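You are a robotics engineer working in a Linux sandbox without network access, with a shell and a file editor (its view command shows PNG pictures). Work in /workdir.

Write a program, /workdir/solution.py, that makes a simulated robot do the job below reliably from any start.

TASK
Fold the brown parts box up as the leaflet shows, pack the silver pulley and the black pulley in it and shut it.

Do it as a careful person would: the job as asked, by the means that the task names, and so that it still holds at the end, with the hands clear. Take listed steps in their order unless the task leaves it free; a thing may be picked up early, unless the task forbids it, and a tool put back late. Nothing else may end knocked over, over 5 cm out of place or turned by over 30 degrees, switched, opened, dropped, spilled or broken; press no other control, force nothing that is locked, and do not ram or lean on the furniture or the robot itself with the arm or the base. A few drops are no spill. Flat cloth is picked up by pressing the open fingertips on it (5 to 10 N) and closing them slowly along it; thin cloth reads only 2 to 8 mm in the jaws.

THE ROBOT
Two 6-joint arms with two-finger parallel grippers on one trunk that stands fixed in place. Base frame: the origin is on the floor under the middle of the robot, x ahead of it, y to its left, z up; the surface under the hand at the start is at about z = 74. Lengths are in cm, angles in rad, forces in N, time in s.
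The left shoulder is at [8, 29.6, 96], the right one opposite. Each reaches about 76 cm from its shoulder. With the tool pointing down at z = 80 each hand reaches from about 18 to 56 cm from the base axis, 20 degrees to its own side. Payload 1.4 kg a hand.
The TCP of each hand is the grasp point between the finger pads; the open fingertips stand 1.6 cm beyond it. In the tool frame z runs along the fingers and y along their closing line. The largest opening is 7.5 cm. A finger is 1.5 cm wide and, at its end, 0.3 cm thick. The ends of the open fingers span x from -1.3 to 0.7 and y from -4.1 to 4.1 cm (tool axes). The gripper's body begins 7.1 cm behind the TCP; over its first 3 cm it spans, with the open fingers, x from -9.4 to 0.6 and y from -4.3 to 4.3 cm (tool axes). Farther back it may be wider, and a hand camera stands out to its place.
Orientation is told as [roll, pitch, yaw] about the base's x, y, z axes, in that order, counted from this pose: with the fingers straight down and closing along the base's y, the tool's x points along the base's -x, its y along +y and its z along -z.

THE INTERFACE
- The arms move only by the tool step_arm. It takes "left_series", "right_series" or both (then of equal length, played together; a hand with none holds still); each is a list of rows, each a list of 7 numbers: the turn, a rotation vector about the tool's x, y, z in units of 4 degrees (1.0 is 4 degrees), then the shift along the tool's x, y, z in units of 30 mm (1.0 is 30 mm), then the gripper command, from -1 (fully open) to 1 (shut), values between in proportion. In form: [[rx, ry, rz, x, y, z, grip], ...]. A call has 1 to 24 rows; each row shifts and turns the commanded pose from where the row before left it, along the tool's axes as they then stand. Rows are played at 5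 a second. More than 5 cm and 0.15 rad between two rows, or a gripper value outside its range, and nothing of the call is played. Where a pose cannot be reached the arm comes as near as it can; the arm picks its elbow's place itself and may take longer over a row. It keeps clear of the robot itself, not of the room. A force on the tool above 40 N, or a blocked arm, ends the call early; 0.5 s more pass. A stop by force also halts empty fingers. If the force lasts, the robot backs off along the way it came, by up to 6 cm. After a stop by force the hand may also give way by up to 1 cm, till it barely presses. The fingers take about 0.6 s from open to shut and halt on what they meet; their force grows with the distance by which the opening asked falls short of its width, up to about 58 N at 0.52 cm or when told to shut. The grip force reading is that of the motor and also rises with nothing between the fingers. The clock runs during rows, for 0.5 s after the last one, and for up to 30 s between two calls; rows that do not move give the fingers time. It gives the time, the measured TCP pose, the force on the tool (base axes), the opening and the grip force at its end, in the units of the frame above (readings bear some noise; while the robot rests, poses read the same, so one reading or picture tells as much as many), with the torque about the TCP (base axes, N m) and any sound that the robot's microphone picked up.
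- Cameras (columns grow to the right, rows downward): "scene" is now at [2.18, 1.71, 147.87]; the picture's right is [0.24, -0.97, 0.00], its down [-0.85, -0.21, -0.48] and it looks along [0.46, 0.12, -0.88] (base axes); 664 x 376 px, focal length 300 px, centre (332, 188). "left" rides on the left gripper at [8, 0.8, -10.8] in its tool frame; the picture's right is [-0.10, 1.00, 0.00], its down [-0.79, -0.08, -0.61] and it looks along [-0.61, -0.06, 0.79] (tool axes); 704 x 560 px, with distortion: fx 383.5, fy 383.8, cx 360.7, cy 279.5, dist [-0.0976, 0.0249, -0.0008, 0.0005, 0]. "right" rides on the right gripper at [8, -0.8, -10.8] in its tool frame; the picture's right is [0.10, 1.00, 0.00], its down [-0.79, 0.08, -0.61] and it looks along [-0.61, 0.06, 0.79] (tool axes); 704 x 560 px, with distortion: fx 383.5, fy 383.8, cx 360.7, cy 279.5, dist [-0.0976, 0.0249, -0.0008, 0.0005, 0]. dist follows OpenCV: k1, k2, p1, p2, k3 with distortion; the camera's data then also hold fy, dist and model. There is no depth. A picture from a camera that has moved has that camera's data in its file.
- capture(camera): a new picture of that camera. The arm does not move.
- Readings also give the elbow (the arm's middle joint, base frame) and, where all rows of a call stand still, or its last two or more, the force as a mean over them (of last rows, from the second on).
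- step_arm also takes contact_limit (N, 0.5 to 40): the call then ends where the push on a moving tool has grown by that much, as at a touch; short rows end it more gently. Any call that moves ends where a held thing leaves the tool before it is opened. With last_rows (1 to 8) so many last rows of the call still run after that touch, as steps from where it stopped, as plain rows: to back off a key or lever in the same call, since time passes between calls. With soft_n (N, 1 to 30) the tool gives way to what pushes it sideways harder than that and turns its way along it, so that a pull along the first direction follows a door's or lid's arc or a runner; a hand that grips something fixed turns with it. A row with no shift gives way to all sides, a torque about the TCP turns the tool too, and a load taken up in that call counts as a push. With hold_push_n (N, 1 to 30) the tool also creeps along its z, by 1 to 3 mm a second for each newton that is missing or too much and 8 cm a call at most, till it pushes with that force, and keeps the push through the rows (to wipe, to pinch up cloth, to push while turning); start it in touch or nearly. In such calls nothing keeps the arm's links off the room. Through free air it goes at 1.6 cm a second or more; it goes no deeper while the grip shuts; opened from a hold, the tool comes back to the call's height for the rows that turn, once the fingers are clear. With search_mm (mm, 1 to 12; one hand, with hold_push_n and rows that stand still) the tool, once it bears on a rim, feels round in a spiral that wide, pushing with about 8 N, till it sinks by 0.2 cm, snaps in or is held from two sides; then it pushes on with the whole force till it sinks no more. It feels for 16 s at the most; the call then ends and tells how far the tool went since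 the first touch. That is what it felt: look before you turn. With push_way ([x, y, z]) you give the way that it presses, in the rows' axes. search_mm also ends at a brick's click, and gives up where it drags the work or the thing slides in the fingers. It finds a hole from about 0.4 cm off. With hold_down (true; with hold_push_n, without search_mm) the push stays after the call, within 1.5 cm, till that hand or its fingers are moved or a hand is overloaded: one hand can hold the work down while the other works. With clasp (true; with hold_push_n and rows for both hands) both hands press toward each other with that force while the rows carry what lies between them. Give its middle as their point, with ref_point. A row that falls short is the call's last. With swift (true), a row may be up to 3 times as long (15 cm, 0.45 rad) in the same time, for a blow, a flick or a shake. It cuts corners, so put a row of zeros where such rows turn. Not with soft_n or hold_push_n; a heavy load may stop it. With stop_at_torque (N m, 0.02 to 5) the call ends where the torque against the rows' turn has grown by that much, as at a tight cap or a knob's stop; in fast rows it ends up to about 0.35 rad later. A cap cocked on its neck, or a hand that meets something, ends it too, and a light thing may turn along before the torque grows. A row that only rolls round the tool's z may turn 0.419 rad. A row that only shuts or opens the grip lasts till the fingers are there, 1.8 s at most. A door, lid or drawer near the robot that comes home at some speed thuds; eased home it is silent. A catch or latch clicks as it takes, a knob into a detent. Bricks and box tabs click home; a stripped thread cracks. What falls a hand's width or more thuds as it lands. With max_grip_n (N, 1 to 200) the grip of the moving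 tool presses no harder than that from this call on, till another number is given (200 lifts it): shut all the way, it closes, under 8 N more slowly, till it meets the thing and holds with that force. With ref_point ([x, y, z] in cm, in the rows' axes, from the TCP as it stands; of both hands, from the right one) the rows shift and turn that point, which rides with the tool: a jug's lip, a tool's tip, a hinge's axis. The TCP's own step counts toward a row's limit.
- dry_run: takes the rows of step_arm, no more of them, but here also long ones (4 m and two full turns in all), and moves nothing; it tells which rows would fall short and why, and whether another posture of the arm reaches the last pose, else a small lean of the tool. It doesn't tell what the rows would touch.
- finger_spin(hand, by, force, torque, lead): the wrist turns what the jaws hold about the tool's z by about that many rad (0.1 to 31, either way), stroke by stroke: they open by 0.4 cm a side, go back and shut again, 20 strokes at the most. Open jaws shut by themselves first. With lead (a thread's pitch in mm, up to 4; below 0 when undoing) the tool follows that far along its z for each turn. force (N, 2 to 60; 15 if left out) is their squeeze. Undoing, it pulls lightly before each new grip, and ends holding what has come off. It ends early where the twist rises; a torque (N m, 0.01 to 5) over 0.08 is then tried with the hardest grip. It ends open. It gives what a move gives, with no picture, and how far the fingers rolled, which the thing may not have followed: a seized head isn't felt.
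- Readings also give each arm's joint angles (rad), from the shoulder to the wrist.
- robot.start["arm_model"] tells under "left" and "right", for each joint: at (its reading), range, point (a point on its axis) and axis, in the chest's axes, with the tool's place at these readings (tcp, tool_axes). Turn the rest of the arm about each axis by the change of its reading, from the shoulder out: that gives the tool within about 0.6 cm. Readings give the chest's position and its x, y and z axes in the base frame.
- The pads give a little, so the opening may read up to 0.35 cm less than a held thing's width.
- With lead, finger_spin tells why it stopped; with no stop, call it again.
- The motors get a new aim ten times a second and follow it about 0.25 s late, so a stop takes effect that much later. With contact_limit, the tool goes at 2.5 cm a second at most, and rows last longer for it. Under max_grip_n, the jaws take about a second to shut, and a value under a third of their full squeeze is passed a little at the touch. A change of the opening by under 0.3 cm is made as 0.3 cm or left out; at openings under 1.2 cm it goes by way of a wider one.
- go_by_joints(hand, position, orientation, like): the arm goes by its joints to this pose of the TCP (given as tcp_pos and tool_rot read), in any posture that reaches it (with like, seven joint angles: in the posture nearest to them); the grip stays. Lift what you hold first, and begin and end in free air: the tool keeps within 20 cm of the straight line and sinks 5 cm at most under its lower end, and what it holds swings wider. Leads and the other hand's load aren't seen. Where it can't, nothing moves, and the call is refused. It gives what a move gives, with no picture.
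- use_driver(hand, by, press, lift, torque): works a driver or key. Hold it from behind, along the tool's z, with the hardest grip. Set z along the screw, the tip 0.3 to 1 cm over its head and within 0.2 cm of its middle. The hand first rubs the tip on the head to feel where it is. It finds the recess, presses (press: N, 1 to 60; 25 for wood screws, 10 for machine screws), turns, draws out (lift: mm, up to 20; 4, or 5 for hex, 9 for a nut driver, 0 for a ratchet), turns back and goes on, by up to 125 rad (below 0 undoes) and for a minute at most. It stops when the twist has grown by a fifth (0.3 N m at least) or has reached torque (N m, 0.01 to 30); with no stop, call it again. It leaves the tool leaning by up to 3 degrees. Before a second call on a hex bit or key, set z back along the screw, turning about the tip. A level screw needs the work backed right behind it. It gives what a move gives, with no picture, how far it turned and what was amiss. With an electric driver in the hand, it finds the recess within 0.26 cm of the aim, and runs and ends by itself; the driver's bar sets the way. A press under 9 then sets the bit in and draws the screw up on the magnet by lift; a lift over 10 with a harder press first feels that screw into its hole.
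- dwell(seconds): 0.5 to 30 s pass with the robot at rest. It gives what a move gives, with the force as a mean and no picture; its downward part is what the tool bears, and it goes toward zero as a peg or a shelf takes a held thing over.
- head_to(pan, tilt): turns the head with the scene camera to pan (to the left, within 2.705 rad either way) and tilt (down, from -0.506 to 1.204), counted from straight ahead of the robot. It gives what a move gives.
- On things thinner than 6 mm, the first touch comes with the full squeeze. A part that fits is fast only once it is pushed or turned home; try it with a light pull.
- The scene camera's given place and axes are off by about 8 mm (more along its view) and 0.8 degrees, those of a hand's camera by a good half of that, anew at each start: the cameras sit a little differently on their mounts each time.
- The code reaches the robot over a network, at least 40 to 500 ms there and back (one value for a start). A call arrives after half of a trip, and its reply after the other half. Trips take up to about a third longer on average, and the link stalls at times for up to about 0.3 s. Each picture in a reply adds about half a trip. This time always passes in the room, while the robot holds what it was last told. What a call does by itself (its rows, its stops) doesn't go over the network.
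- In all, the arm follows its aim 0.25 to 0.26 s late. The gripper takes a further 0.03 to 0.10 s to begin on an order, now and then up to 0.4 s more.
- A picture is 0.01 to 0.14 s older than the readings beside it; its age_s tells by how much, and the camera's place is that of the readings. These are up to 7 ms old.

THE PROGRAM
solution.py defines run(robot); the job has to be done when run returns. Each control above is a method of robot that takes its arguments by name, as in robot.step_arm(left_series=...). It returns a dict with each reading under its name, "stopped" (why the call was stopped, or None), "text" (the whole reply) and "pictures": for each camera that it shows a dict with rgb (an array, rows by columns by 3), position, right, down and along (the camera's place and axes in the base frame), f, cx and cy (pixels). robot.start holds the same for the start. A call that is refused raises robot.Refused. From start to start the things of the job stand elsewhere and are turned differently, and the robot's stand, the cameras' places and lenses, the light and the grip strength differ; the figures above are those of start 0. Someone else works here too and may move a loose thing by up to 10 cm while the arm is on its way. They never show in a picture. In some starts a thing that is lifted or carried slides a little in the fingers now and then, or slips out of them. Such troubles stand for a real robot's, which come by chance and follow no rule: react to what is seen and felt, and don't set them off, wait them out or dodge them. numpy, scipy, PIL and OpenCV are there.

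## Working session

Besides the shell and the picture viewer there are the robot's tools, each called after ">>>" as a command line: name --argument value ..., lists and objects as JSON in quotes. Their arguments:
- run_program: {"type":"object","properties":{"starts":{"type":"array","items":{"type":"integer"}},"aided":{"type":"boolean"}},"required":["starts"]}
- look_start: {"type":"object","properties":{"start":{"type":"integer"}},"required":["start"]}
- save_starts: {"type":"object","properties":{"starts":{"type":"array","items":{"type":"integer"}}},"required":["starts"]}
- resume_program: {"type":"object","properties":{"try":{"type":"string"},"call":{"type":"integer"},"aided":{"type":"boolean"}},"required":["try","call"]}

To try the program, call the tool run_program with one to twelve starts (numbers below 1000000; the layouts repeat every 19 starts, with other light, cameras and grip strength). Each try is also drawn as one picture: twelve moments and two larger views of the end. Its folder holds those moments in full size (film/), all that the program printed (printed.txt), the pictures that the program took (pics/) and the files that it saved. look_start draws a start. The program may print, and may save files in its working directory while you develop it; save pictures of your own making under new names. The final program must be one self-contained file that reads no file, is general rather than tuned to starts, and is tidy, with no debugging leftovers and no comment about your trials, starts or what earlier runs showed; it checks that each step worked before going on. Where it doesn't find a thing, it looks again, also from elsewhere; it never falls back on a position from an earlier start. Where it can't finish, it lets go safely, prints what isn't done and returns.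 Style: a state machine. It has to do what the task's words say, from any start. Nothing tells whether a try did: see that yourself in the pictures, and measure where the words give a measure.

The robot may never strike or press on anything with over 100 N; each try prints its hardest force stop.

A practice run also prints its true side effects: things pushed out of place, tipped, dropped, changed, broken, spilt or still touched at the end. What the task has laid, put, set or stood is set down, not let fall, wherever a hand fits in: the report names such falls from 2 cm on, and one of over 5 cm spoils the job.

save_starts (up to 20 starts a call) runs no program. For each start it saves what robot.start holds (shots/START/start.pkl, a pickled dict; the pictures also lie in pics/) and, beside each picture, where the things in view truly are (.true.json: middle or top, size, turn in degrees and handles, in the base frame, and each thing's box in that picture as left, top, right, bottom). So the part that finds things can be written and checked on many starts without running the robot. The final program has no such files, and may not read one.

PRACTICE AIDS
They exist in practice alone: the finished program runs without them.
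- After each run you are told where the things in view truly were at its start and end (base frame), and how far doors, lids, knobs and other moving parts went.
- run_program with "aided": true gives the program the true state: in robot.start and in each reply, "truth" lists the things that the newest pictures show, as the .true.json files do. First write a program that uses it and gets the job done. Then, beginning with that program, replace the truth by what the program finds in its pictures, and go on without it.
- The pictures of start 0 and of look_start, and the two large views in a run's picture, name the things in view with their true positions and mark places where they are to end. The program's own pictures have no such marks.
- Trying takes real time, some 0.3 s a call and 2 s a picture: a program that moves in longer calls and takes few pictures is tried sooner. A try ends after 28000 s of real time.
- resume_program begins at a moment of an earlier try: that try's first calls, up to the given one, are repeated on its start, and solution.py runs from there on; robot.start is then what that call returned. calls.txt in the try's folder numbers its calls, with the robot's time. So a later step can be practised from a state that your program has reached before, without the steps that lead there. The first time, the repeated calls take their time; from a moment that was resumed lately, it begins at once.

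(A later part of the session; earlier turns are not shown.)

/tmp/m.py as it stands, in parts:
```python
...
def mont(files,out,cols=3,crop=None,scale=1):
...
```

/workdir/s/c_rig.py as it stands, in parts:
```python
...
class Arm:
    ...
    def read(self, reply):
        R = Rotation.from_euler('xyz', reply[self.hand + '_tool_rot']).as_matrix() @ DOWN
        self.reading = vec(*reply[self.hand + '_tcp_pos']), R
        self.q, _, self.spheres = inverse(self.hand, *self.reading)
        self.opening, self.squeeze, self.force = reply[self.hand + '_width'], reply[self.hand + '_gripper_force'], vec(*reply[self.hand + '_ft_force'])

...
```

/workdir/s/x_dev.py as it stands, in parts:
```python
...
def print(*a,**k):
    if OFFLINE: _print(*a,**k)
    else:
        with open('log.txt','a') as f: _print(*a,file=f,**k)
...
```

```bash
cd /workdir; for s in 79 90 81; do echo == $s; awk '/clamp (right|left)/{p=1} /fold the flap/{p=0} p' runs/212_start$s/log.txt | cut -c1-130 | sed 's/ BNone//' | grep -v "NOTE\|MARK\|worth" | awk '/clamp/{n=0} {n++} n<=2 || n>5' | head -$([ $s = 81 ] && echo 85 || echo 26); done; grep -h "clamp [rl]" runs/20[5-9]*/log.txt | cut -c1-100; grep -h "home\|box slid" runs/212_start92/log.txt
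```

```text
== 79
702 clamp right 0 [-0.87  0.   -0.5 ] [ 0.  15.   0.3] [-1.  0.  0.] 
  see 709 right None 202/0.56 458/0.60
  713 r to [ 0.   -7.47  4.47] err [0.75 1.08 1.42] [ 3.1 -1.8  0.8] w7.5/7.5 g0.1 F [-1. -2. -1.] 
  714 r to [ 0.   -6.45  4.18] err [0.76 0.31 0.87] [ 3.7 -3.   0.2] w7.5/7.5 g0.0 F [-1. -3. -1.] 
  715 r to [ 0.   -5.53  3.65] err [ 0.82 -0.24  0.35] [ 2.4 -3.3 -0.7] w7.5/7.5 g0.6 F [ 2. -3. -1.] 
  716 r to [-0.   -4.77  3.31] err [0.74 0.11 0.26] [ 2.2 -3.3 -0.5] w7.5/7.5 g0.2 F [ 1. -6.  1.] 
  717 r to [ 0.   -4.04  3.31] err [ 0.73 -0.36  0.02] [ 1.4 -3.4 -0.8] w7.5/7.5 g0.0 F [ 2. -6.  2.] 
  718 r to [-0.   -4.43  4.82] err [ 0.6  -0.25 -0.38] [-0.6 -3.9 -1. ] w7.5/7.5 g0.0 F [ 5. -5.  0.] 
  720 r to [-0.   -7.15  4.31] err [0.38 0.45 1.12] [ 0.4 -4.7 -1.1] w4.1/4.0 g1.6 F [ 3. -6.  2.] 
  723 r to [-0.   -6.85  3.7 ] err [-0.04  0.32 -0.17] [ 1.5 -2.4 -0.2] w3.6/3.6 g3.5 F [ 1. -8.  3.] 
  724 r to [ 0.   -6.82  3.38] err [-0.06  0.24  0.04] [ 1.8 -2.4 -0.6] w3.2/3.3 g4.0 F [ 1. -7.  3.] 
  725 r to [ 0.   -6.7   3.02] err [-0.05  0.28  0.26] [ 2.3 -1.9 -0.6] w3.2/3.3 g2.9 F [-1. -8.  5.] 
  726 r to [-0.   -6.73  2.4 ] err [-0.04  0.3   0.8 ] [ 1.9 -1.9 -0.5] w3.2/3.2 g1.5 F [-1. -7.  8.] 
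  727 r to [-0.   -6.92  1.58] err [-0.01  0.43  1.55] [ 1.4 -2.3 -0.1] w3.0/2.8 g10.6 F [-3. -7. 12.] 
  728 r to [ 0.   -6.65  0.44] err [0.01 0.1  0.23] [ 0.7 -1.3 -0.2] w3.3/3.3 g0.1 F [-2. -5.  9.] 
  729 r to [ 0.   -7.1   0.46] err [ 0.04 -0.62  0.21] [-0.3 -1.2 -1. ] w1.0/0.0 g50.0 F [-4. -7. 14.] 
  730 r to [ 0.   -7.53  2.43] err [-0.07  0.13 -1.56] [ 0.6 -1.  -0.1] w1.6/1.6 g0.5 F [ 1.  0. -1.] 
== 90
647 clamp right 0 [-0.87  0.   -0.5 ] [ 0.  15.   0.3] [-1.  0.  0.] 
  see 654 right None 195/0.61 552/0.52
  658 r to [-0.   -7.47  4.47] err [0.51 1.11 1.49] [ 3.1 -1.5  0.4] w7.5/7.5 g0.1 F [-1. -3. -0.] 
  659 r to [-0.   -6.45  4.18] err [0.53 0.29 0.49] [ 2.9 -2.6  0.2] w7.5/7.5 g0.3 F [-2. -5.  1.] 
  660 r to [-0.   -5.53  3.65] err [ 0.57 -0.34  0.14] [ 1.9 -2.4 -0.4] w7.5/7.5 g0.2 F [-2. -8.  2.] 
  661 r to [-0.   -4.77  3.31] err [ 0.57 -0.15  0.01] [ 1.4 -2.6 -0.4] w7.5/7.5 g0.5 F [-1. -9.  1.] 
  662 r to [ 0.   -4.04  3.31] err [ 0.47 -0.38 -0.16] [ 1.  -3.  -0.6] w7.5/7.5 g0.4 F [ 1. -7.  1.] 
  663 r to [ 0.   -4.43  4.82] err [ 0.34 -0.3  -0.38] [-0.9 -3.5 -0.9] w7.5/7.5 g0.3 F [ 6. -3. -1.] 
  665 r to [ 0.   -7.15  4.31] err [0.17 0.37 0.66] [-0.2 -4.1 -1.1] w4.1/4.0 g2.7 F [ 2. -8.  2.] 
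  668 r to [ 0.   -6.87  3.77] err [-0.26  0.19 -0.46] [ 1.1 -2.  -0.7] w3.6/3.6 g3.2 F [ 1. -8.  1.] 
   LAG 669 left 0.119 [ 0. -0.  1.] [  0.   0. -27.]
  669 r to [-0.   -6.82  3.42] err [-0.02 -0.02 -0.04] [ 1.1 -2.2 -1.3] w3.2/3.3 g1.7 F [ 0. -1.  0.] 
  672 r to [ 0.   -6.71  3.06] err [-0.13  0.33 -0.03] [ 1.9 -1.3 -0.3] w3.3/3.3 g5.2 F [-2. -9.  3.] 
  673 r to [-0.   -6.72  2.44] err [-0.11  0.35  0.31] [ 1.9 -1.2 -0.2] w3.3/3.2 g5.3 F [-3. -9.  5.] 
  674 r to [-0.   -6.92  1.58] err [-0.08  0.35  1.11] [ 1.2 -1.3 -0.1] w2.8/2.8 g8.8 F [-1. -5.  9.] 
  675 r to [-0.   -6.65  0.44] err [0.04 0.08 0.24] [ 1.1 -1.8  0. ] w3.2/3.3 g4.4 F [-2. -5. 11.] 
  676 r to [ 0.   -7.1   0.46] err [ 0.01 -0.6   0.25] [-0.4 -1.6 -0.8] w0.9/0.0 g55.0 F [-1. -6. 10.] 
  677 r to [ 0.   -7.54  2.42] err [-0.08  0.17 -1.16] [ 0.9 -1.6  0.1] w1.5/1.5 g0.4 F [ 1. -1. -1.] 
== 81
742 clamp right 0 [-0.87  0.   -0.5 ] [ 0.  15.   0.3] [-1.  0.  0.] 
   LAG 743 left 0.085 [1. 0. 3.] [0. 0. 0.]
  751 r to [  0.   -12.74   5.16] err [-0.03 -0.04  0.15] [0.1 0.1 0.4] w7.5/7.5 g0.2 F [ 1. -0.  1.] 
  752 r to [ -0.   -11.59   4.19] err [-0.06 -0.15 -0.1 ] [-0.2  0.2 -0. ] w7.5/7.5 g0.0 F [-1. -1.  0.] 
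  753 r to [-0.   -8.76  4.31] err [ 0.06 -0.01  0.06] [-0.2 -0.3 -0.1] w7.5/7.5 g0.1 F [-0. -0.  0.] 
  754 r to [-0.   -7.47  4.47] err [0.66 1.34 1.41] [ 3.6 -2.   0.9] w7.5/7.5 g0.5 F [ 0. -3. -2.] 
  755 r to [-0.   -6.45  4.18] err [0.68 0.47 0.67] [ 4.1 -2.8  0.5] w7.5/7.5 g1.1 F [-1. -4.  2.] 
  756 r to [ 0.   -5.53  3.65] err [ 0.74 -0.11  0.24] [ 2.3 -2.8 -0.5] w7.5/7.5 g1.4 F [-1. -7.  1.] 
  757 r to [-0.   -4.77  3.31] err [ 0.47 -0.48 -0.08] [ 1.1 -2.8 -0.6] w7.5/7.5 g0.8 F [-1. -8.  2.] 
  758 r to [ 0.   -4.04  3.31] err [0.25 0.11 0.07] [ 1.6 -2.7 -0.7] w7.5/7.5 g1.8 F [ 1. -5.  2.] 
  759 r to [ 0.   -4.43  4.82] err [-1.61  1.61 -0.32] [ 2.5 -0.3  1.9] w7.5/7.5 g0.8 F [ 2. -2. -0.] 
  761 r to [ 0.   -7.15  4.31] err [-0.71  1.78  0.7 ] [4.4 2.2 4.6] w4.5/4.0 g33.7 F [0. 1. 0.] 
  764 r to [-0.   -6.86  3.71] err [-0.75  2.04 -0.23] [6.7 3.6 2.5] w4.5/3.6 g17.7 F [-1. -1.  0.] 
  765 r to [-0.   -6.82  3.39] err [-0.64  2.15  0.02] [7.2 3.9 1.4] w4.5/3.3 g16.9 F [-2. -2.  1.] 
  766 r to [-0.   -6.7   3.03] err [-0.51  2.18 -0.26] [7.8 3.4 0.2] w4.5/3.3 g17.0 F [-3. -2.  0.] 
  setback: the hem does not go over the ears
1849 s: close the front
  see 774 left None 382/0.28 408/0.44 FW=30 WT=92 IW=32
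774 clamp right 0 [-0.98  0.   -0.17] [ 0.  15.   0.3] [-1.  0.  0.] 
  see 780 right None 350/0.19 574/0.56
  784 r to [-0.   -7.4   4.38] err [0.36 0.81 0.82] [ 2.5 -0.5  0.3] w7.5/7.5 g0.0 F [-1. -2. -2.] 
  785 r to [ 0.   -6.41  4.07] err [0.36 0.53 0.67] [ 2.9 -1.1  0. ] w7.5/7.5 g0.1 F [-3. -6. -0.] 
  786 r to [ 0.   -5.52  3.53] err [ 0.37 -0.04 -0.19] [ 2.6 -1.6 -0.2] w7.5/7.5 g0.1 F [-3. -7.  0.] 
  787 r to [-0.   -4.77  3.19] err [ 0.35 -0.55 -0.38] [ 1.7 -2.1 -0.4] w7.5/7.5 g0.1 F [-1. -6.  1.] 
  788 r to [ 0.   -4.04  3.19] err [ 0.32 -1.08 -0.45] [-0.6 -1.9 -0.2] w7.5/7.5 g0.3 F [-0. -9.  1.] 
  789 r to [ 0.   -4.39  4.71] err [ 0.27 -0.83 -1.29] [-3.4 -3.2 -1.3] w7.5/7.5 g0.1 F [ 6. -4. -1.] 
  790 r to [ 0.   -5.18  5.83] err [ 0.18 -0.72 -0.75] [-4.1 -3.  -2.4] w7.5/7.5 g0.3 F [ 4. -7.  0.] 
  791 r to [-0.   -6.78  3.41] err [ 0.19 -0.3   0.86] [-1.5 -2.7 -1.1] w3.8/3.4 g39.5 F [ -3. -14.   1.] 
  794 r to [-0.   -6.69  2.72] err [ 0.05 -0.01  0.81] [-0.2 -1.7 -0.6] w4.0/3.3 g17.3 F [ -1. -11.   4.] 
  795 r to [-0.   -6.71  2.41] err [0.04 0.01 0.82] [-0.1 -1.6 -0.5] w4.0/3.2 g17.4 F [ -1. -12.   6.] 
  796 r to [-0.   -6.76  2.08] err [0.03 0.   0.8 ] [-0.1 -1.7 -0.6] w4.0/3.1 g16.5 F [ 2. -6.  4.] 
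  797 r to [ 0.   -6.83  1.76] err [0.02 0.05 0.55] [-0.1 -1.7 -0.6] w4.0/3.0 g13.9 F [ 1. -9.  5.] 
  798 r to [ 0.   -6.92  1.47] err [0.03 0.06 0.14] [-0.4 -1.6 -0.6] w4.0/2.8 g15.9 F [ 1. -7.  7.] 
  setback: the hem does not go over the ears
1909 s: close the front
   LAG 799 left 0.098 [1. 0. 1.] [  0.   0. -27.]
   LAG 799 right 0.099 [ 0. -1. -0.] [0. 0. 0.]
  see 809 left None 385/0.39 318/0.45 FW=40 WT=79 IW=28
809 clamp right 0 [-0.94  0.   -0.34] [ 0.  15.   0.3] [-1.  0.  0.] 
  see 815 right None 206/0.44 429/0.55
  819 r to [ 0.   -7.44  4.42] err [0.45 0.97 0.91] [ 2.5 -0.8  0.4] w7.5/7.5 g0.1 F [-1. -4. -2.] 
  820 r to [-0.   -6.43  4.12] err [0.4  0.56 0.68] [ 3.1 -1.3  0. ] w7.5/7.5 g0.2 F [-2. -5.  0.] 
  821 r to [-0.   -5.52  3.59] err [0.33 0.35 0.1 ] [ 3.3 -1.8  0.3] w7.5/7.5 g0.6 F [-2. -6.  1.] 
  822 r to [ 0.   -4.77  3.25] err [ 0.31  0.04 -0.14] [ 2.9 -1.6  0. ] w7.5/7.5 g0.1 F [ 1. -5.  1.] 
  823 r to [ 0.   -4.04  3.25] err [ 0.29 -0.57 -0.33] [ 1.6 -2.3 -0.2] w7.5/7.5 g0.6 F [ 0. -6.  1.] 
  824 r to [-0.   -4.41  4.77] err [ 0.3  -0.36 -0.34] [-0.2 -3.1 -0.7] w7.5/7.5 g0.2 F [ 3. -4.  2.] 
  825 r to [ 0.   -5.22  5.87] err [ 0.19 -0.4  -0.06] [-0.6 -3.6 -1.4] w7.5/7.5 g0.3 F [ 4. -5.  1.] 
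  826 r to [ 0.   -6.92  3.96] err [0.   0.33 0.94] [ 2.2 -3.2 -1.1] w3.9/3.8 g2.4 F [ 1. -8.  2.] 
  829 r to [-0.   -6.76  3.24] err [-0.    0.29  0.09] [ 2.2 -2.4 -0.5] w3.4/3.3 g3.0 F [ -2. -10.   4.] 
  830 r to [-0.   -6.7   2.99] err [0.01 0.29 0.08] [ 2.3 -2.2 -0.1] w3.4/3.3 g3.3 F [-1. -9.  4.] 
   LAG 831 left 0.098 [ 2. -1.  0.] [  0.   0. -27.]
   LAG 831 right 0.105 [ 1. -0.  0.] [ 0.  5. -3.]
  831 r to [ 0.   -6.69  2.65] err [ 0.08 -0.29  0.26] [ 4.7 -2.7 -0.1] w3.3/3.2 g0.8 F [ 1. -0.  0.] 
   LAG 834 left 0.104 [ 0.  0. -0.] [  0.   0. -27.]
  834 r to [ 0.   -6.69  2.65] err [ 0.09 -0.59  0.02] [ 0.5 -2.2 -0.1] w3.2/3.2 g1.0 F [ 0. -0. -0.] 
   LAG 837 left 0.099 [1. 0. 0.] [  0.   0. -27.]
  837 r to [ 0.   -6.77  2.07] err [ 0.04 -0.62  0.55] [-0.3 -2.2 -0.1] w3.2/3.1 g0.5 F [-1.  1.  1.] 
   LAG 840 left 0.100 [ 0. -0.  0.] [  0.   0. -27.]
  840 r to [ 0.   -6.77  2.07] err [-0.03 -0.69  0.36] [-0.3 -2.2 -0.3] w3.1/3.1 g0.1 F [ 1. -1.  1.] 
   LAG 843 left 0.099 [ 1. -1.  0.] [  0.   0. -27.]
  843 r to [-0.   -6.92  1.53] err [-0.14 -0.77  0.55] [-0.9 -2.2  0.2] w2.8/2.8 g0.7 F [ 1. -0.  1.] 
  846 r to [-0.   -6.92  1.53] err [-0.26 -0.26  0.18] [ 0.2 -1.8  0.2] w2.8/2.8 g4.1 F [-0. -7.  8.] 
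  847 r to [ 0.   -6.66  0.38] err [-0.49 -0.46  0.29] [0.7 0.1 0.1] w3.1/3.3 g3.1 F [-0. -7. 10.] 
  848 r to [-0.   -7.11  0.41] err [-0.44 -1.11  0.32] [-0.7  0.  -0.4] w1.0/0.0 g56.9 F [ 0. -8. 11.] 
  849 r to [-0.   -7.53  2.37] err [-0.33 -0.41 -1.48] [-0.2 -1.  -0.2] w1.5/1.6 g1.5 F [ 2. -1. -2.] 
655 clamp right 0 [-0.87  0.   -0.5 ] [ 0.  15.   0.3] [-1.  0.  0.] 
658 clamp right 0 [-0.87  0.   -0.5 ] [ 0.  15.   0.3] [-1.  0.  0.] 
688 clamp right 0 [-0.87  0.   -0.5 ] [ 0.  15.   0.3] [-1.  0.  0.] 
650 clamp right 0 [-0.87  0.   -0.5 ] [ 0.  15.   0.3] [-1.  0.  0.] 
692 clamp right 0 [-0.87  0.   -0.5 ] [ 0.  15.   0.3] [-1.  0.  0.] 
660 clamp right 0 [-0.87  0.   -0.5 ] [ 0.  15.   0.3] [-1.  0.  0.] 
848 clamp right 0 [-0.87  0.   -0.5 ] [ 0.  11.   0.3] [-1.  0.  0.] 
683 clamp right 0 [-0.87  0.   -0.5 ] [ 0.  15.   0.3] [-1.  0.  0.] 
832 clamp right 0 [-0.87  0.   -0.5 ] [ 0.  15.   0.3] [-0.87 -0.5   0.  ] 
870 clamp right 0 [-0.98  0.   -0.17] [ 0.  15.   0.3] [-0.87 -0.5   0.  ] 
72 home [37.  8. 74.] 0.0 [51.5  4.5 74. ] 0.0 
  box slid to 36.9, 8.6, turned by 2 degrees
  box slid to 36.1, 8.3, turned by 7 degrees
  box slid to 36.9, 3.4, turned by 1 degrees
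  box slid to 37.3, 2.5, turned by 0 degrees
  box slid to 35.8, 6.7, turned by -5 degrees
  box slid to 35.5, 7.4, turned by -6 degrees
  box slid to 35.6, 7.9, turned by 3 degrees
  box slid to 35.4, 7.9, turned by 4 degrees
  box slid to 39.4, 12.6, turned by 1 degrees
  box slid to 40.1, 13.7, turned by 1 degrees
  box slid to 38.0, 2.6, turned by 14 degrees
```

```bash
cd /workdir; ls runs/212_start92/pics | tail -60 | grep png | tr '\n' ' '; cat /tmp/m.py; awk '/^class Clamp/,/^class (Pusher|Guide)/' s/e_ways.py
```

```text
811_scene.png 816_right.png 817_scene.png 829_scene.png 830_right.png 839_scene.png 841_left.png 842_scene.png 844_left.png 845_scene.png 854_left.png 855_scene.png 861_right.png 862_scene.png 876_scene.png 877_right.png 886_scene.png 888_left.png 889_scene.png 895_right.png 896_scene.png 910_scene.png 911_right.png 921_scene.png 923_left.png 924_scene.png 930_right.png 931_scene.png 943_scene.png 944_right.png import sys
from PIL import Image, ImageDraw
def mont(files,out,cols=3,crop=None,scale=1):
    ims=[Image.open(f).convert('RGB') for f in files]
    if crop: ims=[i.crop(crop) for i in ims]
    ims=[i.resize((int(i.width*scale),int(i.height*scale)),Image.LANCZOS) for i in ims]
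    w=max(i.width for i in ims);h=max(i.height for i in ims)
    M=Image.new('RGB',(w*cols,h*((len(ims)+cols-1)//cols)))
    for k,(i,f) in enumerate(zip(ims,files)):
        ImageDraw.Draw(i).text((3,3),f.split('/')[-1],fill=(255,255,0)); M.paste(i,(k%cols*w,k//cols*h))
    M.save(out)
class Clamp:
    """One finger behind the front wall, the other over the hem that it carries."""
    HEIGHT = 2.5

    def __init__(self, hand, yaw, pitch, x): self.hand, self.R, self.x = hand, tool(yaw, pitch), x

    def way(self, wall, lean, width, push=NONE, rows=1, back=0.0, height=HEIGHT):
        """The outer fingertip that high up on the front wall."""
        Q, outer = about(X, lean), FOOT + X * self.x + height * heading(wall) + CARD / 2 * heading(wall - 90)
        return Way(outer + Q @ vec(0, width / 2, back + tip_drop(self.R, 0) / 2), Q @ self.R, width, push, rows)

    def before(self, back=0.0, rows=1):
        """The outer fingertip just over the mat, outside the front wall."""
        return self.way(12, 50, OPEN, rows=rows, back=back, height=5.8)

    def shut(self, lean=0, push=NONE, height=2.1, width=1): return self.way(90, lean, width, push, 5, height=height)._replace(width=0)

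    def on_hem(self, hem, push=NONE, rows=1):
        """The front wall upright, and the hem bent by that angle."""
        inner = ridge(90, min(hem, 90)) + np.interp(hem, (100, 145), (2.3, 3.3)) * heading(90 + hem) + CARD / 2 * heading(hem)
        span, lean = inner[1] - FOOT[1] + CARD / 2, max(0, math.degrees(math.atan2(inner[2] - CARD / 2 - self.HEIGHT, inner[1] - FOOT[1] + CARD / 2)))
        Q, width = about(X, lean), span / cosd(lean)
        return Way(inner + X * self.x + Q @ vec(0, -width / 2, tip_drop(self.R, 0) / 2), Q @ self.R, width, push, rows)


def finger_corners(R, depth):
    """Corners of the shut fingers that far behind their end, from the middle of their end."""
    return np.array([[x * (0.7 + 0.8 * depth * (x < 0)), y * (0.3 + 0.2 * depth), -depth] for x in (-1, 1) for y in (-1, 1)]) @ R.T


class Sweep:
    """Shut fingertips against the outer face of an ear. An ear that is pushed by its upper edge jams on the floor,
    so the tips lead, start low and lift it over the first part of its way."""

    def __init__(self, name, hand, R, follow):
        (self.sx, self.sy), self.hand, self.R, self.follow = EARS[name], hand, R, follow
        self.up, self.inward = self.side_axes(80)

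    def side_axes(self, side): return vec(self.sx * cosd(side), 0, sind(side)), vec(-self.sx * sind(side), 0, cosd(side))

    def at_side(self, side, face, push=0.0, lift=0.0, rows=1):
        """Fingertips on the inner (1) or outer (-1) face of the ear's side wall, with the wall at that angle."""
        up, inward = self.side_axes(side)
        reach = (np.r_[finger_corners(self.R, 0), finger_corners(self.R, 1.2)] @ inward * -face).max()
        return Way(vec(self.sx * 9.15, self.sy * 5.5, CARD / 2 + lift) + up * 2.6 + inward * face * (reach + CARD / 2), self.R, 0.0, -inward * face * push, rows)

    def touch(self, angle, height):
        """Fingertips, tool axes, the ear's normal, and how much farther the fingers stand out at its upper edge than at their end."""
        along, normal = cosd(angle) * self.sy * Y + sind(angle) * self.inward, cosd(angle) * self.inward - sind(angle) * self.sy * Y
        R = rot_z(math.radians(self.sx * self.sy * self.follow * max(angle, 0))) @ self.R
        corners = np.r_[finger_corners(R, 0), finger_corners(R, 3.9 - height)]
        reach = corners @ normal
        lever = np.average(corners @ along, weights=np.exp(4 * reach))
        tip = vec(self.sx * 9.15, self.sy * 7.82, 0) + self.up * height + along * (3.4 - lever) - normal * (reach.max() + CARD / 2)
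        return tip, R, normal, reach[4:].max() - reach[:4].max()

    def way(self, angle, push=0.0, lift=0.0, rows=1, height=None):
        tip, R, normal, _ = self.touch(angle, height or np.interp(angle, (-25, 45, 105, 150), (1, 1.7, 2.1, 1.6)))
        return Way(tip + Z * lift, R, 0.0, normal * push, rows)

    def penalty(self): return sum(weight * max(0, self.touch(angle, 1.5)[3] + 0.15) for angle, weight in ((10, 0.15), (40, 0.08), (85, 0.08), (130, 0.03)))


def lid_frame(swing, crease):
    """The lid's frame when it has swung that far from the mat. Its own crease stays as it is till the back wall stands."""
    back = np.clip(swing - crease, 0, 90)
    return Shape({**FLAT, 'back wall': back, 'lid': swing - back}).frame('lid')


class Pusher(namedtuple('Pusher', 'hand yaw slant x crease')):
```

```bash
cd /workdir; ls runs/212_start92 | head -20; sed -n '735,760p' runs/212_start92/calls.txt | cut -c1-200; ls runs/212_start92/pics | grep png | awk -F_ '$1>745 && $1<812' | tr '\n' ' '; echo; ls runs/212_start81/pics | grep png | awk -F_ '$1>745 && $1<850' | tr '\n' ' '; cat s/c_rig.py
```

```text
calls.txt
film
film.png
log.txt
pics
printed.txt
sense_030.pkl
sense_051.pkl
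sense_085.pkl
sense_108.pkl
sense_131.pkl
sense_134.pkl
sense_191.pkl
sense_207.pkl
sense_210.pkl
sense_235.pkl
sense_238.pkl
sense_247.pkl
sense_250.pkl
sense_261.pkl
735 1826.9 s step_arm
736 1827.7 s step_arm
737 1831.2 s step_arm
738 1832.1 s go_by_joints
739 1836.9 s step_arm
740 1837.0 s capture
741 1837.2 s capture
742 1839.6 s step_arm
743 1840.9 s step_arm
744 1842.5 s step_arm
745 1843.7 s step_arm
746 1844.9 s step_arm
747 1846.1 s step_arm
748 1847.3 s step_arm
749 1848.5 s step_arm
750 1850.3 s step_arm
751 1852.1 s step_arm
752 1854.8 s step_arm
753 1854.9 s capture
754 1855.2 s capture
755 1856.7 s step_arm
756 1857.9 s step_arm
757 1859.1 s step_arm
758 1860.3 s step_arm
759 1861.5 s step_arm
760 1864.4 s step_arm
764_left.png 765_scene.png 767_left.png 768_scene.png 777_left.png 778_scene.png 784_right.png 785_scene.png 797_scene.png 798_right.png 808_scene.png 810_left.png 811_scene.png 
746_scene.png 748_left.png 749_scene.png 769_left.png 770_scene.png 772_left.png 773_scene.png 784_left.png 785_scene.png 792_right.png 793_scene.png 805_scene.png 806_right.png 814_scene.png 816_left.png 817_scene.png 822_right.png 823_scene.png 835_scene.png 836_right.png 849_scene.png # ---------------------------------------------------------------- moving the arms

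OPEN = 7.5
RESTING = vec(-0.45, -0.1, 1.75, 1.25, math.pi / 2, 0)  # joint angles of a parked arm
MOST_GIVE = vec(0.16, 0.16, 0.16, 0.2, 0.2, 0.2)      # how far beyond its place a joint may be aimed, in rad
# tip: the middle between the fingertips; push: their force in N; at: where that acts, from the tip
Way = namedtuple('Way', 'tip R width push rows at', defaults=(None, NONE, 1, NONE))


def shifted(way, by): return way._replace(tip=way.tip + by)


class Setback(Exception):
    """A step did not go as planned."""


class Arm:
    """One arm: what it was told, what it reads and how its readings differ from the truth."""

    def __init__(self, hand, reply):
        self.hand = hand
        along, right = unit([-8, -0.8 * SIGN[hand], 10.43]), unit([-0.1 * SIGN[hand], 1, 0])
        self.mount = Frame(np.stack([right, np.cross(along, right), along], 1), vec(8, 0.8 * SIGN[hand], -10.8))
        self.eye, self.apexes = self.mount, []
        self.offset, self.shift = np.zeros(6), np.zeros(3)
        self.read(reply)
        self.width = self.opening
        self.stand_still()

    def read(self, reply):
        R = Rotation.from_euler('xyz', reply[self.hand + '_tool_rot']).as_matrix() @ DOWN
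        self.reading = vec(*reply[self.hand + '_tcp_pos']), R
        self.q, _, self.spheres = inverse(self.hand, *self.reading)
        self.opening, self.squeeze, self.force = reply[self.hand + '_width'], reply[self.hand + '_gripper_force'], vec(*reply[self.hand + '_ft_force'])

    def stand_still(self):
        self.aim, self.goal, self.push, self.trim, self.in_step = self.reading, self.actual(), NONE, NONE, False

    def actual(self, q=None):
        """Fingertips and tool axes at these joint readings."""
        tcp, R, _ = forward(self.hand, (self.q if q is None else q) + self.offset)
        return tcp + R @ TIP + self.shift, R

    def posture(self, tip, R):
        """Joint readings, margin and spheres of the arm with its fingertips there."""
        q, margin, spheres = inverse(self.hand, tip - self.shift - R @ TIP, R)
        q = q - self.offset
        return q, np.minimum(margin, np.minimum(q - LOWEST, HIGHEST - q).min(-1)), spheres

    def give(self, q, push, at):
        """How far the soft joints yield under a push."""
        return forward(self.hand, q)[2].T @ np.r_[push, np.cross(at, push)] / 100 / STIFFNESS

    def command(self, tip, R, push, at):
        """The pose to ask for, so that the joints exert the push. The robot refuses one that would meet its body,
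        so a hand that presses down close to the body also pushes away from it."""
        q = self.posture(tip + self.trim, R)[0]
        for away in np.arange(0, 0.25 * abs(push[2]) + 0.01, 0.3):
            give = self.give(q, push, at) + self.give(q, X * away, NONE)
            pose = forward(self.hand, np.clip(q + give / max(1, np.abs(give / MOST_GIVE).max()), LOWEST + 0.02, HIGHEST - 0.02))[:2]
            if gap_to_body(inverse(self.hand, *pose)[2]) > 1.2:
                break
        return pose

    def lag(self):
        """By how much the big joints stand off their aim, beyond what the force on the tool explains."""
        return np.abs(inverse(self.hand, *self.aim)[0] - self.q + self.give(self.q, self.force, NONE))[:3].max()

    def camera(self):
        tip, R = self.actual()
        return Frame(R @ self.eye.R, tip + R @ (self.eye.p - TIP))

    def forget(self, everything):
        if everything:
            self.offset, self.shift, self.eye = np.zeros(6), NONE, self.mount
            self.stand_still()

    def find_fingertips(self, view):
        """Note where the middle between the open fingertips lies in the camera's own frame."""
        half, camera = self.opening / 2 + 0.1, view.camera
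        seen = [finger_apex(view.rgb, view.project(camera.out(self.mount.into(APEX + Y * side * half)))) for side in (-1, 1)]
        if all(pixel is not None for pixel in seen):
            rays = view.rays(seen) @ camera.R
            depths = np.linalg.lstsq(self.mount.R @ rays.T * [-1, 1], 2 * half * Y, rcond=None)[0]
            self.apexes.append(depths @ rays / 2)

    def calibrate(self, sightings):
        """Fit the errors of the joints and of the camera's mount to (joint readings, true frame of the camera)."""
        apex = np.median(self.apexes or [self.mount.into(APEX)], 0)

        def misfit(v):
            parts = [v / vec(0.05, 0.015, 0.015, 0.04, 0.04, 0.03, 3, 3, 3, 0.008, 0.008, 0.008)]
            for q, camera in sightings:
                tcp, R, _ = forward(self.hand, q + v[:6])
                parts += [(camera.out(apex) - tcp - R @ APEX - v[6:9]) / 0.08, rotvec(camera.R @ (R @ turn(v[9:]) @ self.mount.R).T) / 0.003]
            return np.concatenate(parts)
        fit, goal = least_squares(misfit, np.zeros(12), loss='soft_l1', f_scale=2), self.posture(*self.goal)[0]
        self.offset, self.shift, R = fit.x[:6], fit.x[6:9], turn(fit.x[9:]) @ self.mount.R
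        self.eye, self.goal = Frame(R, APEX - R @ apex), self.actual(goal)


class Rig:
    """Both arms, moved by fingertip poses."""

    def __init__(self, robot):
        self.robot = robot
        self.arms = {hand: Arm(hand, robot.start) for hand in SIGN}
        self.bench, self.clicks, self.clock = None, 0, robot.start['clock']

    def call(self, name, **arguments):
        try:
            reply = getattr(self.robot, name)(**arguments)
        except self.robot.Refused as refusal:
            raise Setback(f'{name} was refused: {refusal}')
        self.clicks += reply['text'].count('click')
        self.clock = reply.get('clock', self.clock)
        for arm in self.arms.values():
            if arm.hand + '_tcp_pos' in reply:
                arm.read(reply)
        return reply

    def wait(self, seconds): self.call('dwell', seconds=seconds)

    def room(self, hand, tip, R):
        """How comfortably an arm takes a pose (below 0: not at all), and its spheres."""
        _, margin, spheres = self.arms[hand].posture(tip, R)
        # A pose under the table stands for a hand that presses on it.
        held_up = spheres + self.arms[hand].shift + Z * np.maximum(TABLE - tip[..., None, 2:], 0)
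        gap = np.minimum(gap_to_body(spheres), (held_up[..., 2] - RADII - TABLE + 1)[..., BULK].min(-1))
        if self.bench:
            gap = np.minimum(gap, (self.bench.gap(held_up) - RADII).min(-1))
        return np.minimum(margin, gap / 10), spheres

    def move(self, ways, frame=BASE, pace=3.0, **options):
        """Take the fingertips of one or both hands through their ways, given in that frame."""
        tracks = {}
        for hand, path in ways.items():
            arm, tracks[hand] = self.arms[hand], []
            for way in path:
                (tip0, R0), tip, R, push = arm.goal, frame.out(way.tip), frame.R @ way.R, frame.R @ way.push
                spin, width = rotvec(R0.T @ R), arm.width if way.width is None else way.width
                n = math.ceil(max(np.linalg.norm(tip - tip0) / pace, np.linalg.norm(spin) / (0.04 * pace),
                                  np.linalg.norm(push - arm.push) / 3, way.rows) - 1e-6)
                for t in np.arange(1, n + 1) / n:
                    pose = arm.command(tip0 + t * (tip - tip0), R0 @ turn(t * spin), arm.push + t * (push - arm.push), frame.R @ way.at)
                    tracks[hand].append((*pose, arm.width + t * (width - arm.width)))
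                arm.goal, arm.push, arm.width = (tip, R), push, width
        self.play(tracks, **options)

    def play(self, tracks, **options):
        """Send lists of commanded poses and openings as rows."""
        count = max(map(len, tracks.values()))
        queue = [{hand: track[min(i, len(track) - 1)] for hand, track in tracks.items()} for i in range(count)]
        while queue:
            series, sources = {hand: [] for hand in queue[0]}, []
            for i, targets in enumerate(queue):
                while len(sources) < 24 and (not sources or sources[-1] != (i, True)):
                    sources.append((i, all([self.add_row(series[hand], self.arms[hand], *targets[hand]) for hand in series])))
            reply = self.call('step_arm', **{hand + '_series': rows for hand, rows in series.items()}, **options)
            if 'left the tool' in reply['text']:
                # A panel has sprung from between the fingers, which makes both arms forget what they were told.
                row = int(reply['text'].split('stopped in row ')[1].split()[0]) if 'stopped in row ' in reply['text'] else len(sources)
                targets, *queue = queue[sources[row - 1][0]:]
                for hand, arm in self.arms.items():
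                    if hand in targets or arm.push.any():
                        self.tell(hand, *targets.get(hand, arm.aim)[:2])
                    else:
                        arm.stand_still()
            elif reply['stopped'] or 'short by' in reply['text'] or 'out of reach' in reply['text']:
                for arm in self.arms.values():
                    arm.stand_still()
                if not reply['stopped']:
                    for hand, arm in self.arms.items():
                        self.tell(hand, *arm.aim)
                raise Setback(f'the move was cut short ({reply["stopped"] or "out of reach"})')
            else:
                queue = queue[sources[-1][0] + sources[-1][1]:]
                for hand, arm in self.arms.items():
                    if arm.push.any() and arm.lag() > 0.07:
                        self.tell(hand, *arm.aim)

    @staticmethod
    def add_row(rows, arm, tcp, R, width):
        """Append the longest row toward a pose and tell whether it gets there."""
        shift, spin = arm.aim[1].T @ (tcp - arm.aim[0]), rotvec(arm.aim[1].T @ R)
        share = 1 / max(1, np.linalg.norm(shift) / 4.5, np.linalg.norm(spin) / 0.14)
        grip = np.clip(1 - 2 * width / OPEN, -1, 1)
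        rows.append([float(v) for v in (*spin * share / math.radians(4), *shift * share / 3, grip)])
        arm.aim = arm.aim[0] + arm.aim[1] @ shift * share, arm.aim[1] @ turn(spin * share)
        return share == 1

    def tell(self, hand, tcp, R):
        """Give an arm its pose outright, so that the pose which the next rows count from is known."""
        self.call('go_by_joints', hand=hand, position=tcp.tolist(), orientation=Rotation.from_matrix(R @ DOWN).as_euler('xyz').tolist())
        self.arms[hand].aim, self.arms[hand].in_step = (tcp, R), True

    def get_in_step(self, hand):
        arm = self.arms[hand]
        q = np.clip(arm.q - vec(0, 0.06, 0, 0, 0, 0), LOWEST + 0.08, HIGHEST - 0.08)
        self.tell(hand, *forward(hand, q)[:2])
        arm.goal, arm.push = arm.actual(q), NONE

    def route(self, hand, start, end, height):
        """Joint readings from one posture to another, arched up to that height over the table."""
        arm = self.arms[hand]
        (tip0, _), (tip1, _) = arm.actual(start), arm.actual(end)
        length = np.linalg.norm(tip1 - tip0) + 10 * np.abs(end - start)[3:].max()
        n, route = max(2, math.ceil(max(length / 2.6, np.abs(end - start).max() / 0.09))), []
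        for t in np.arange(1, n + 1) / n:
            q = start + t * (end - start)
            tip = arm.actual(q)[0]
            least = min(max(TABLE + height, min(tip0[2], tip1[2])), tip0[2] + 1.5 * t * length, tip1[2] + 1.5 * (1 - t) * length)
            q[1] -= max(0, least - tip[2]) / np.linalg.norm((tip - shoulder(hand))[:2])
            route.append(np.clip(q, LOWEST + 0.02, HIGHEST - 0.02))
        return route

    def travel(self, hand, tip, R, width=None, frame=BASE, height=10):
        """Go through free air to a pose, by way of the resting posture where the direct way is tight."""
        self.travel_to_posture(hand, self.arms[hand].posture(frame.out(tip), frame.R @ R)[0], width, height)

    def travel_to_posture(self, hand, end, width=None, height=10):
        arm, other = self.arms[hand], self.arms[OTHER[hand]]
        if not arm.in_step:
            self.get_in_step(hand)
        start = arm.posture(*arm.goal)[0]
        beside = inverse(other.hand, *other.aim)[2]

        def ease(route):
            room, spheres = self.room(hand, *map(np.array, zip(*map(arm.actual, route))))
            return min(room.min(), rooms_between(spheres, beside[None])[0], 0.1) - 0.0002 * len(route)

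        def backed_off(q):
            tip, R = arm.actual(q)
            return [arm.posture(tip + offset, R)[0] for offset in (vec(0, 10 * SIGN[hand], 2), vec(-6, 8 * SIGN[hand], 2), vec(7, 8 * SIGN[hand], 2), 6 * Z)]
        route = self.route(hand, start, end, height)
        if ease(route) < 0.08:
            tucked = [np.r_[q[0], RESTING[1:4], q[4:]] for q in (start, end)]
            vias = [[q] for q in backed_off(start) + backed_off(end)] + [tucked, [tucked[0], RESTING, tucked[1]]]
            route = max([route] + [sum((self.route(hand, a, b, height) for a, b in zip([start] + via, via + [end])), []) for via in vias], key=ease)
        arm.width = arm.width if width is None else width
        arm.goal, arm.push, arm.trim = arm.actual(end), NONE, NONE
        self.play({hand: [(*forward(hand, q)[:2], arm.width) for q in route]})

    def park(self, hand, height=10):
        arm = self.arms[hand]
        if np.abs(arm.q - RESTING).max() > 0.1:
            self.travel_to_posture(hand, RESTING, max(arm.width, 1.5), height)

    def retreat(self, hand):
        """Draw a hand back from what it touches, by the way that leaves the most room."""
        arm, other = self.arms[hand], self.arms[OTHER[hand]]
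        tip, R = arm.actual()

        def ease(back):
            room, spheres = self.room(hand, tip + np.outer((0.3, 0.6, 1), back), np.array([R] * 3))
            return min(room.min(), rooms_between(spheres, other.spheres[None])[0], 0.06) + 0.002 * (back[2] - back @ R[:, 2]) - 0.002 * np.linalg.norm(back)
        back = max([7 * unit(way + 0.6 * aside) for way in (Z, -R[:, 2]) for aside in (NONE, X, -X, Y, -Y)], key=ease)
        arm.trim, width = NONE, min(OPEN, arm.opening + 1.5 * (arm.opening > 0.2))
        self.move({hand: [Way(tip, R, width, rows=5), Way(tip + back, R, rows=6)]}, max_grip_n=200)

    def rest(self):
        """Park both arms, the outer one first."""
        for hand in sorted(SIGN, key=lambda hand: -SIGN[hand] * self.arms[hand].reading[0][1]):
            self.park(hand)
```

```bash
cd /workdir; python3 -c "
exec(open('/tmp/m.py').read())
P='runs/212_start92/pics/';Q='runs/212_start81/pics/';R='runs/212_start79/pics/'
import glob
print(sorted(glob.glob(R+'7[3-6]*.png')))
mont([P+'785_scene.png',P+'797_scene.png',P+'817_scene.png',P+'829_scene.png',Q+'793_scene.png',Q+'805_scene.png',Q+'823_scene.png',Q+'835_scene.png'],'w/a.png',2,(150,70,480,290),2)"
```

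```text
['runs/212_start79/pics/730_left.png', 'runs/212_start79/pics/731_scene.png', 'runs/212_start79/pics/741_left.png', 'runs/212_start79/pics/742_scene.png', 'runs/212_start79/pics/748_right.png', 'runs/212_start79/pics/749_scene.png', 'runs/212_start79/pics/761_scene.png', 'runs/212_start79/pics/762_right.png']
```

View /workdir/w/a.png

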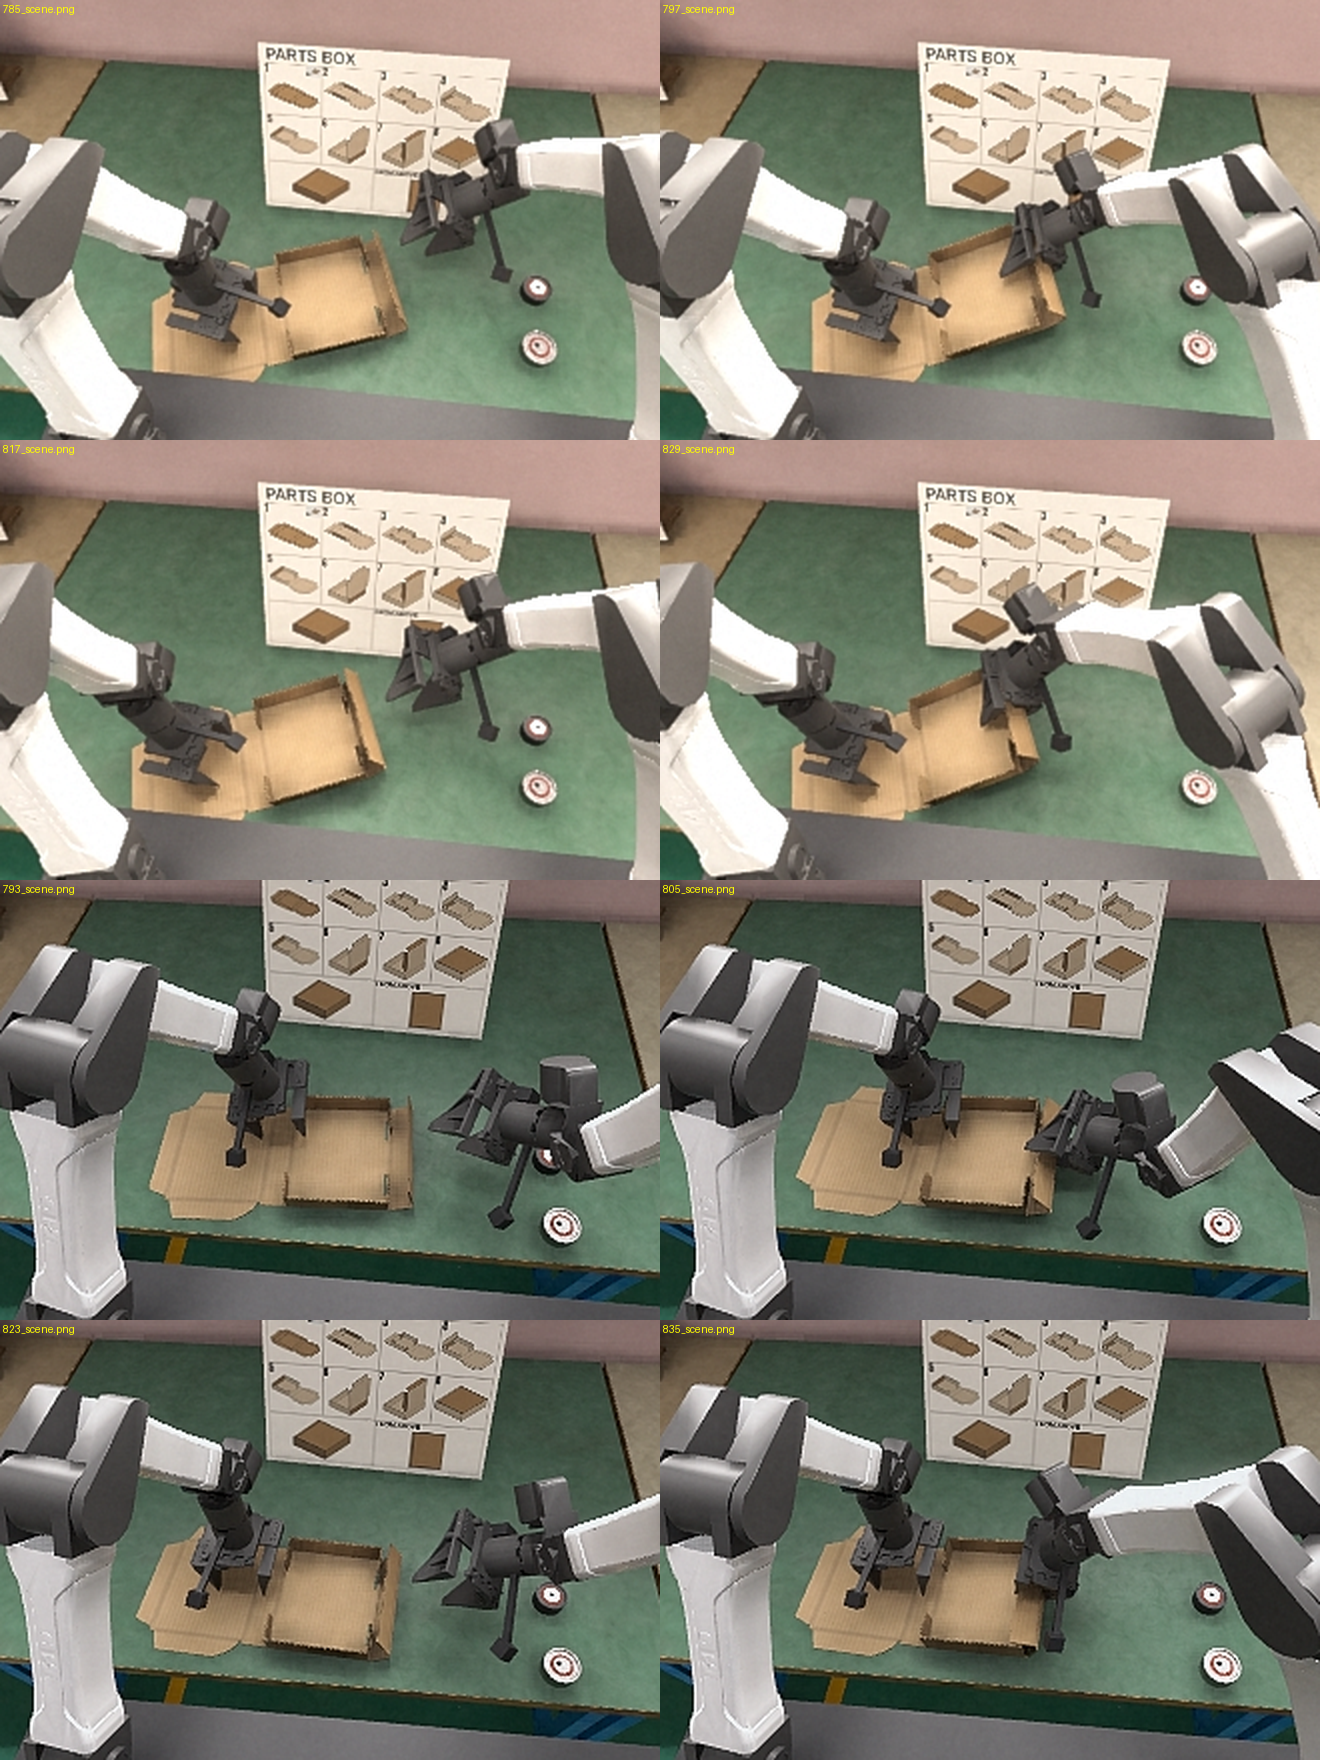

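```bash
cd /workdir; python3 -c "
exec(open('/tmp/m.py').read())
P='runs/212_start92/pics/';Q='runs/212_start81/pics/';R='runs/212_start79/pics/'
mont([P+'798_right.png',P+'830_right.png',P+'877_right.png',Q+'806_right.png',Q+'836_right.png',R+'762_right.png'],'w/a.png',3,(0,60,704,560),0.75)"
```

```text
(no output)
```

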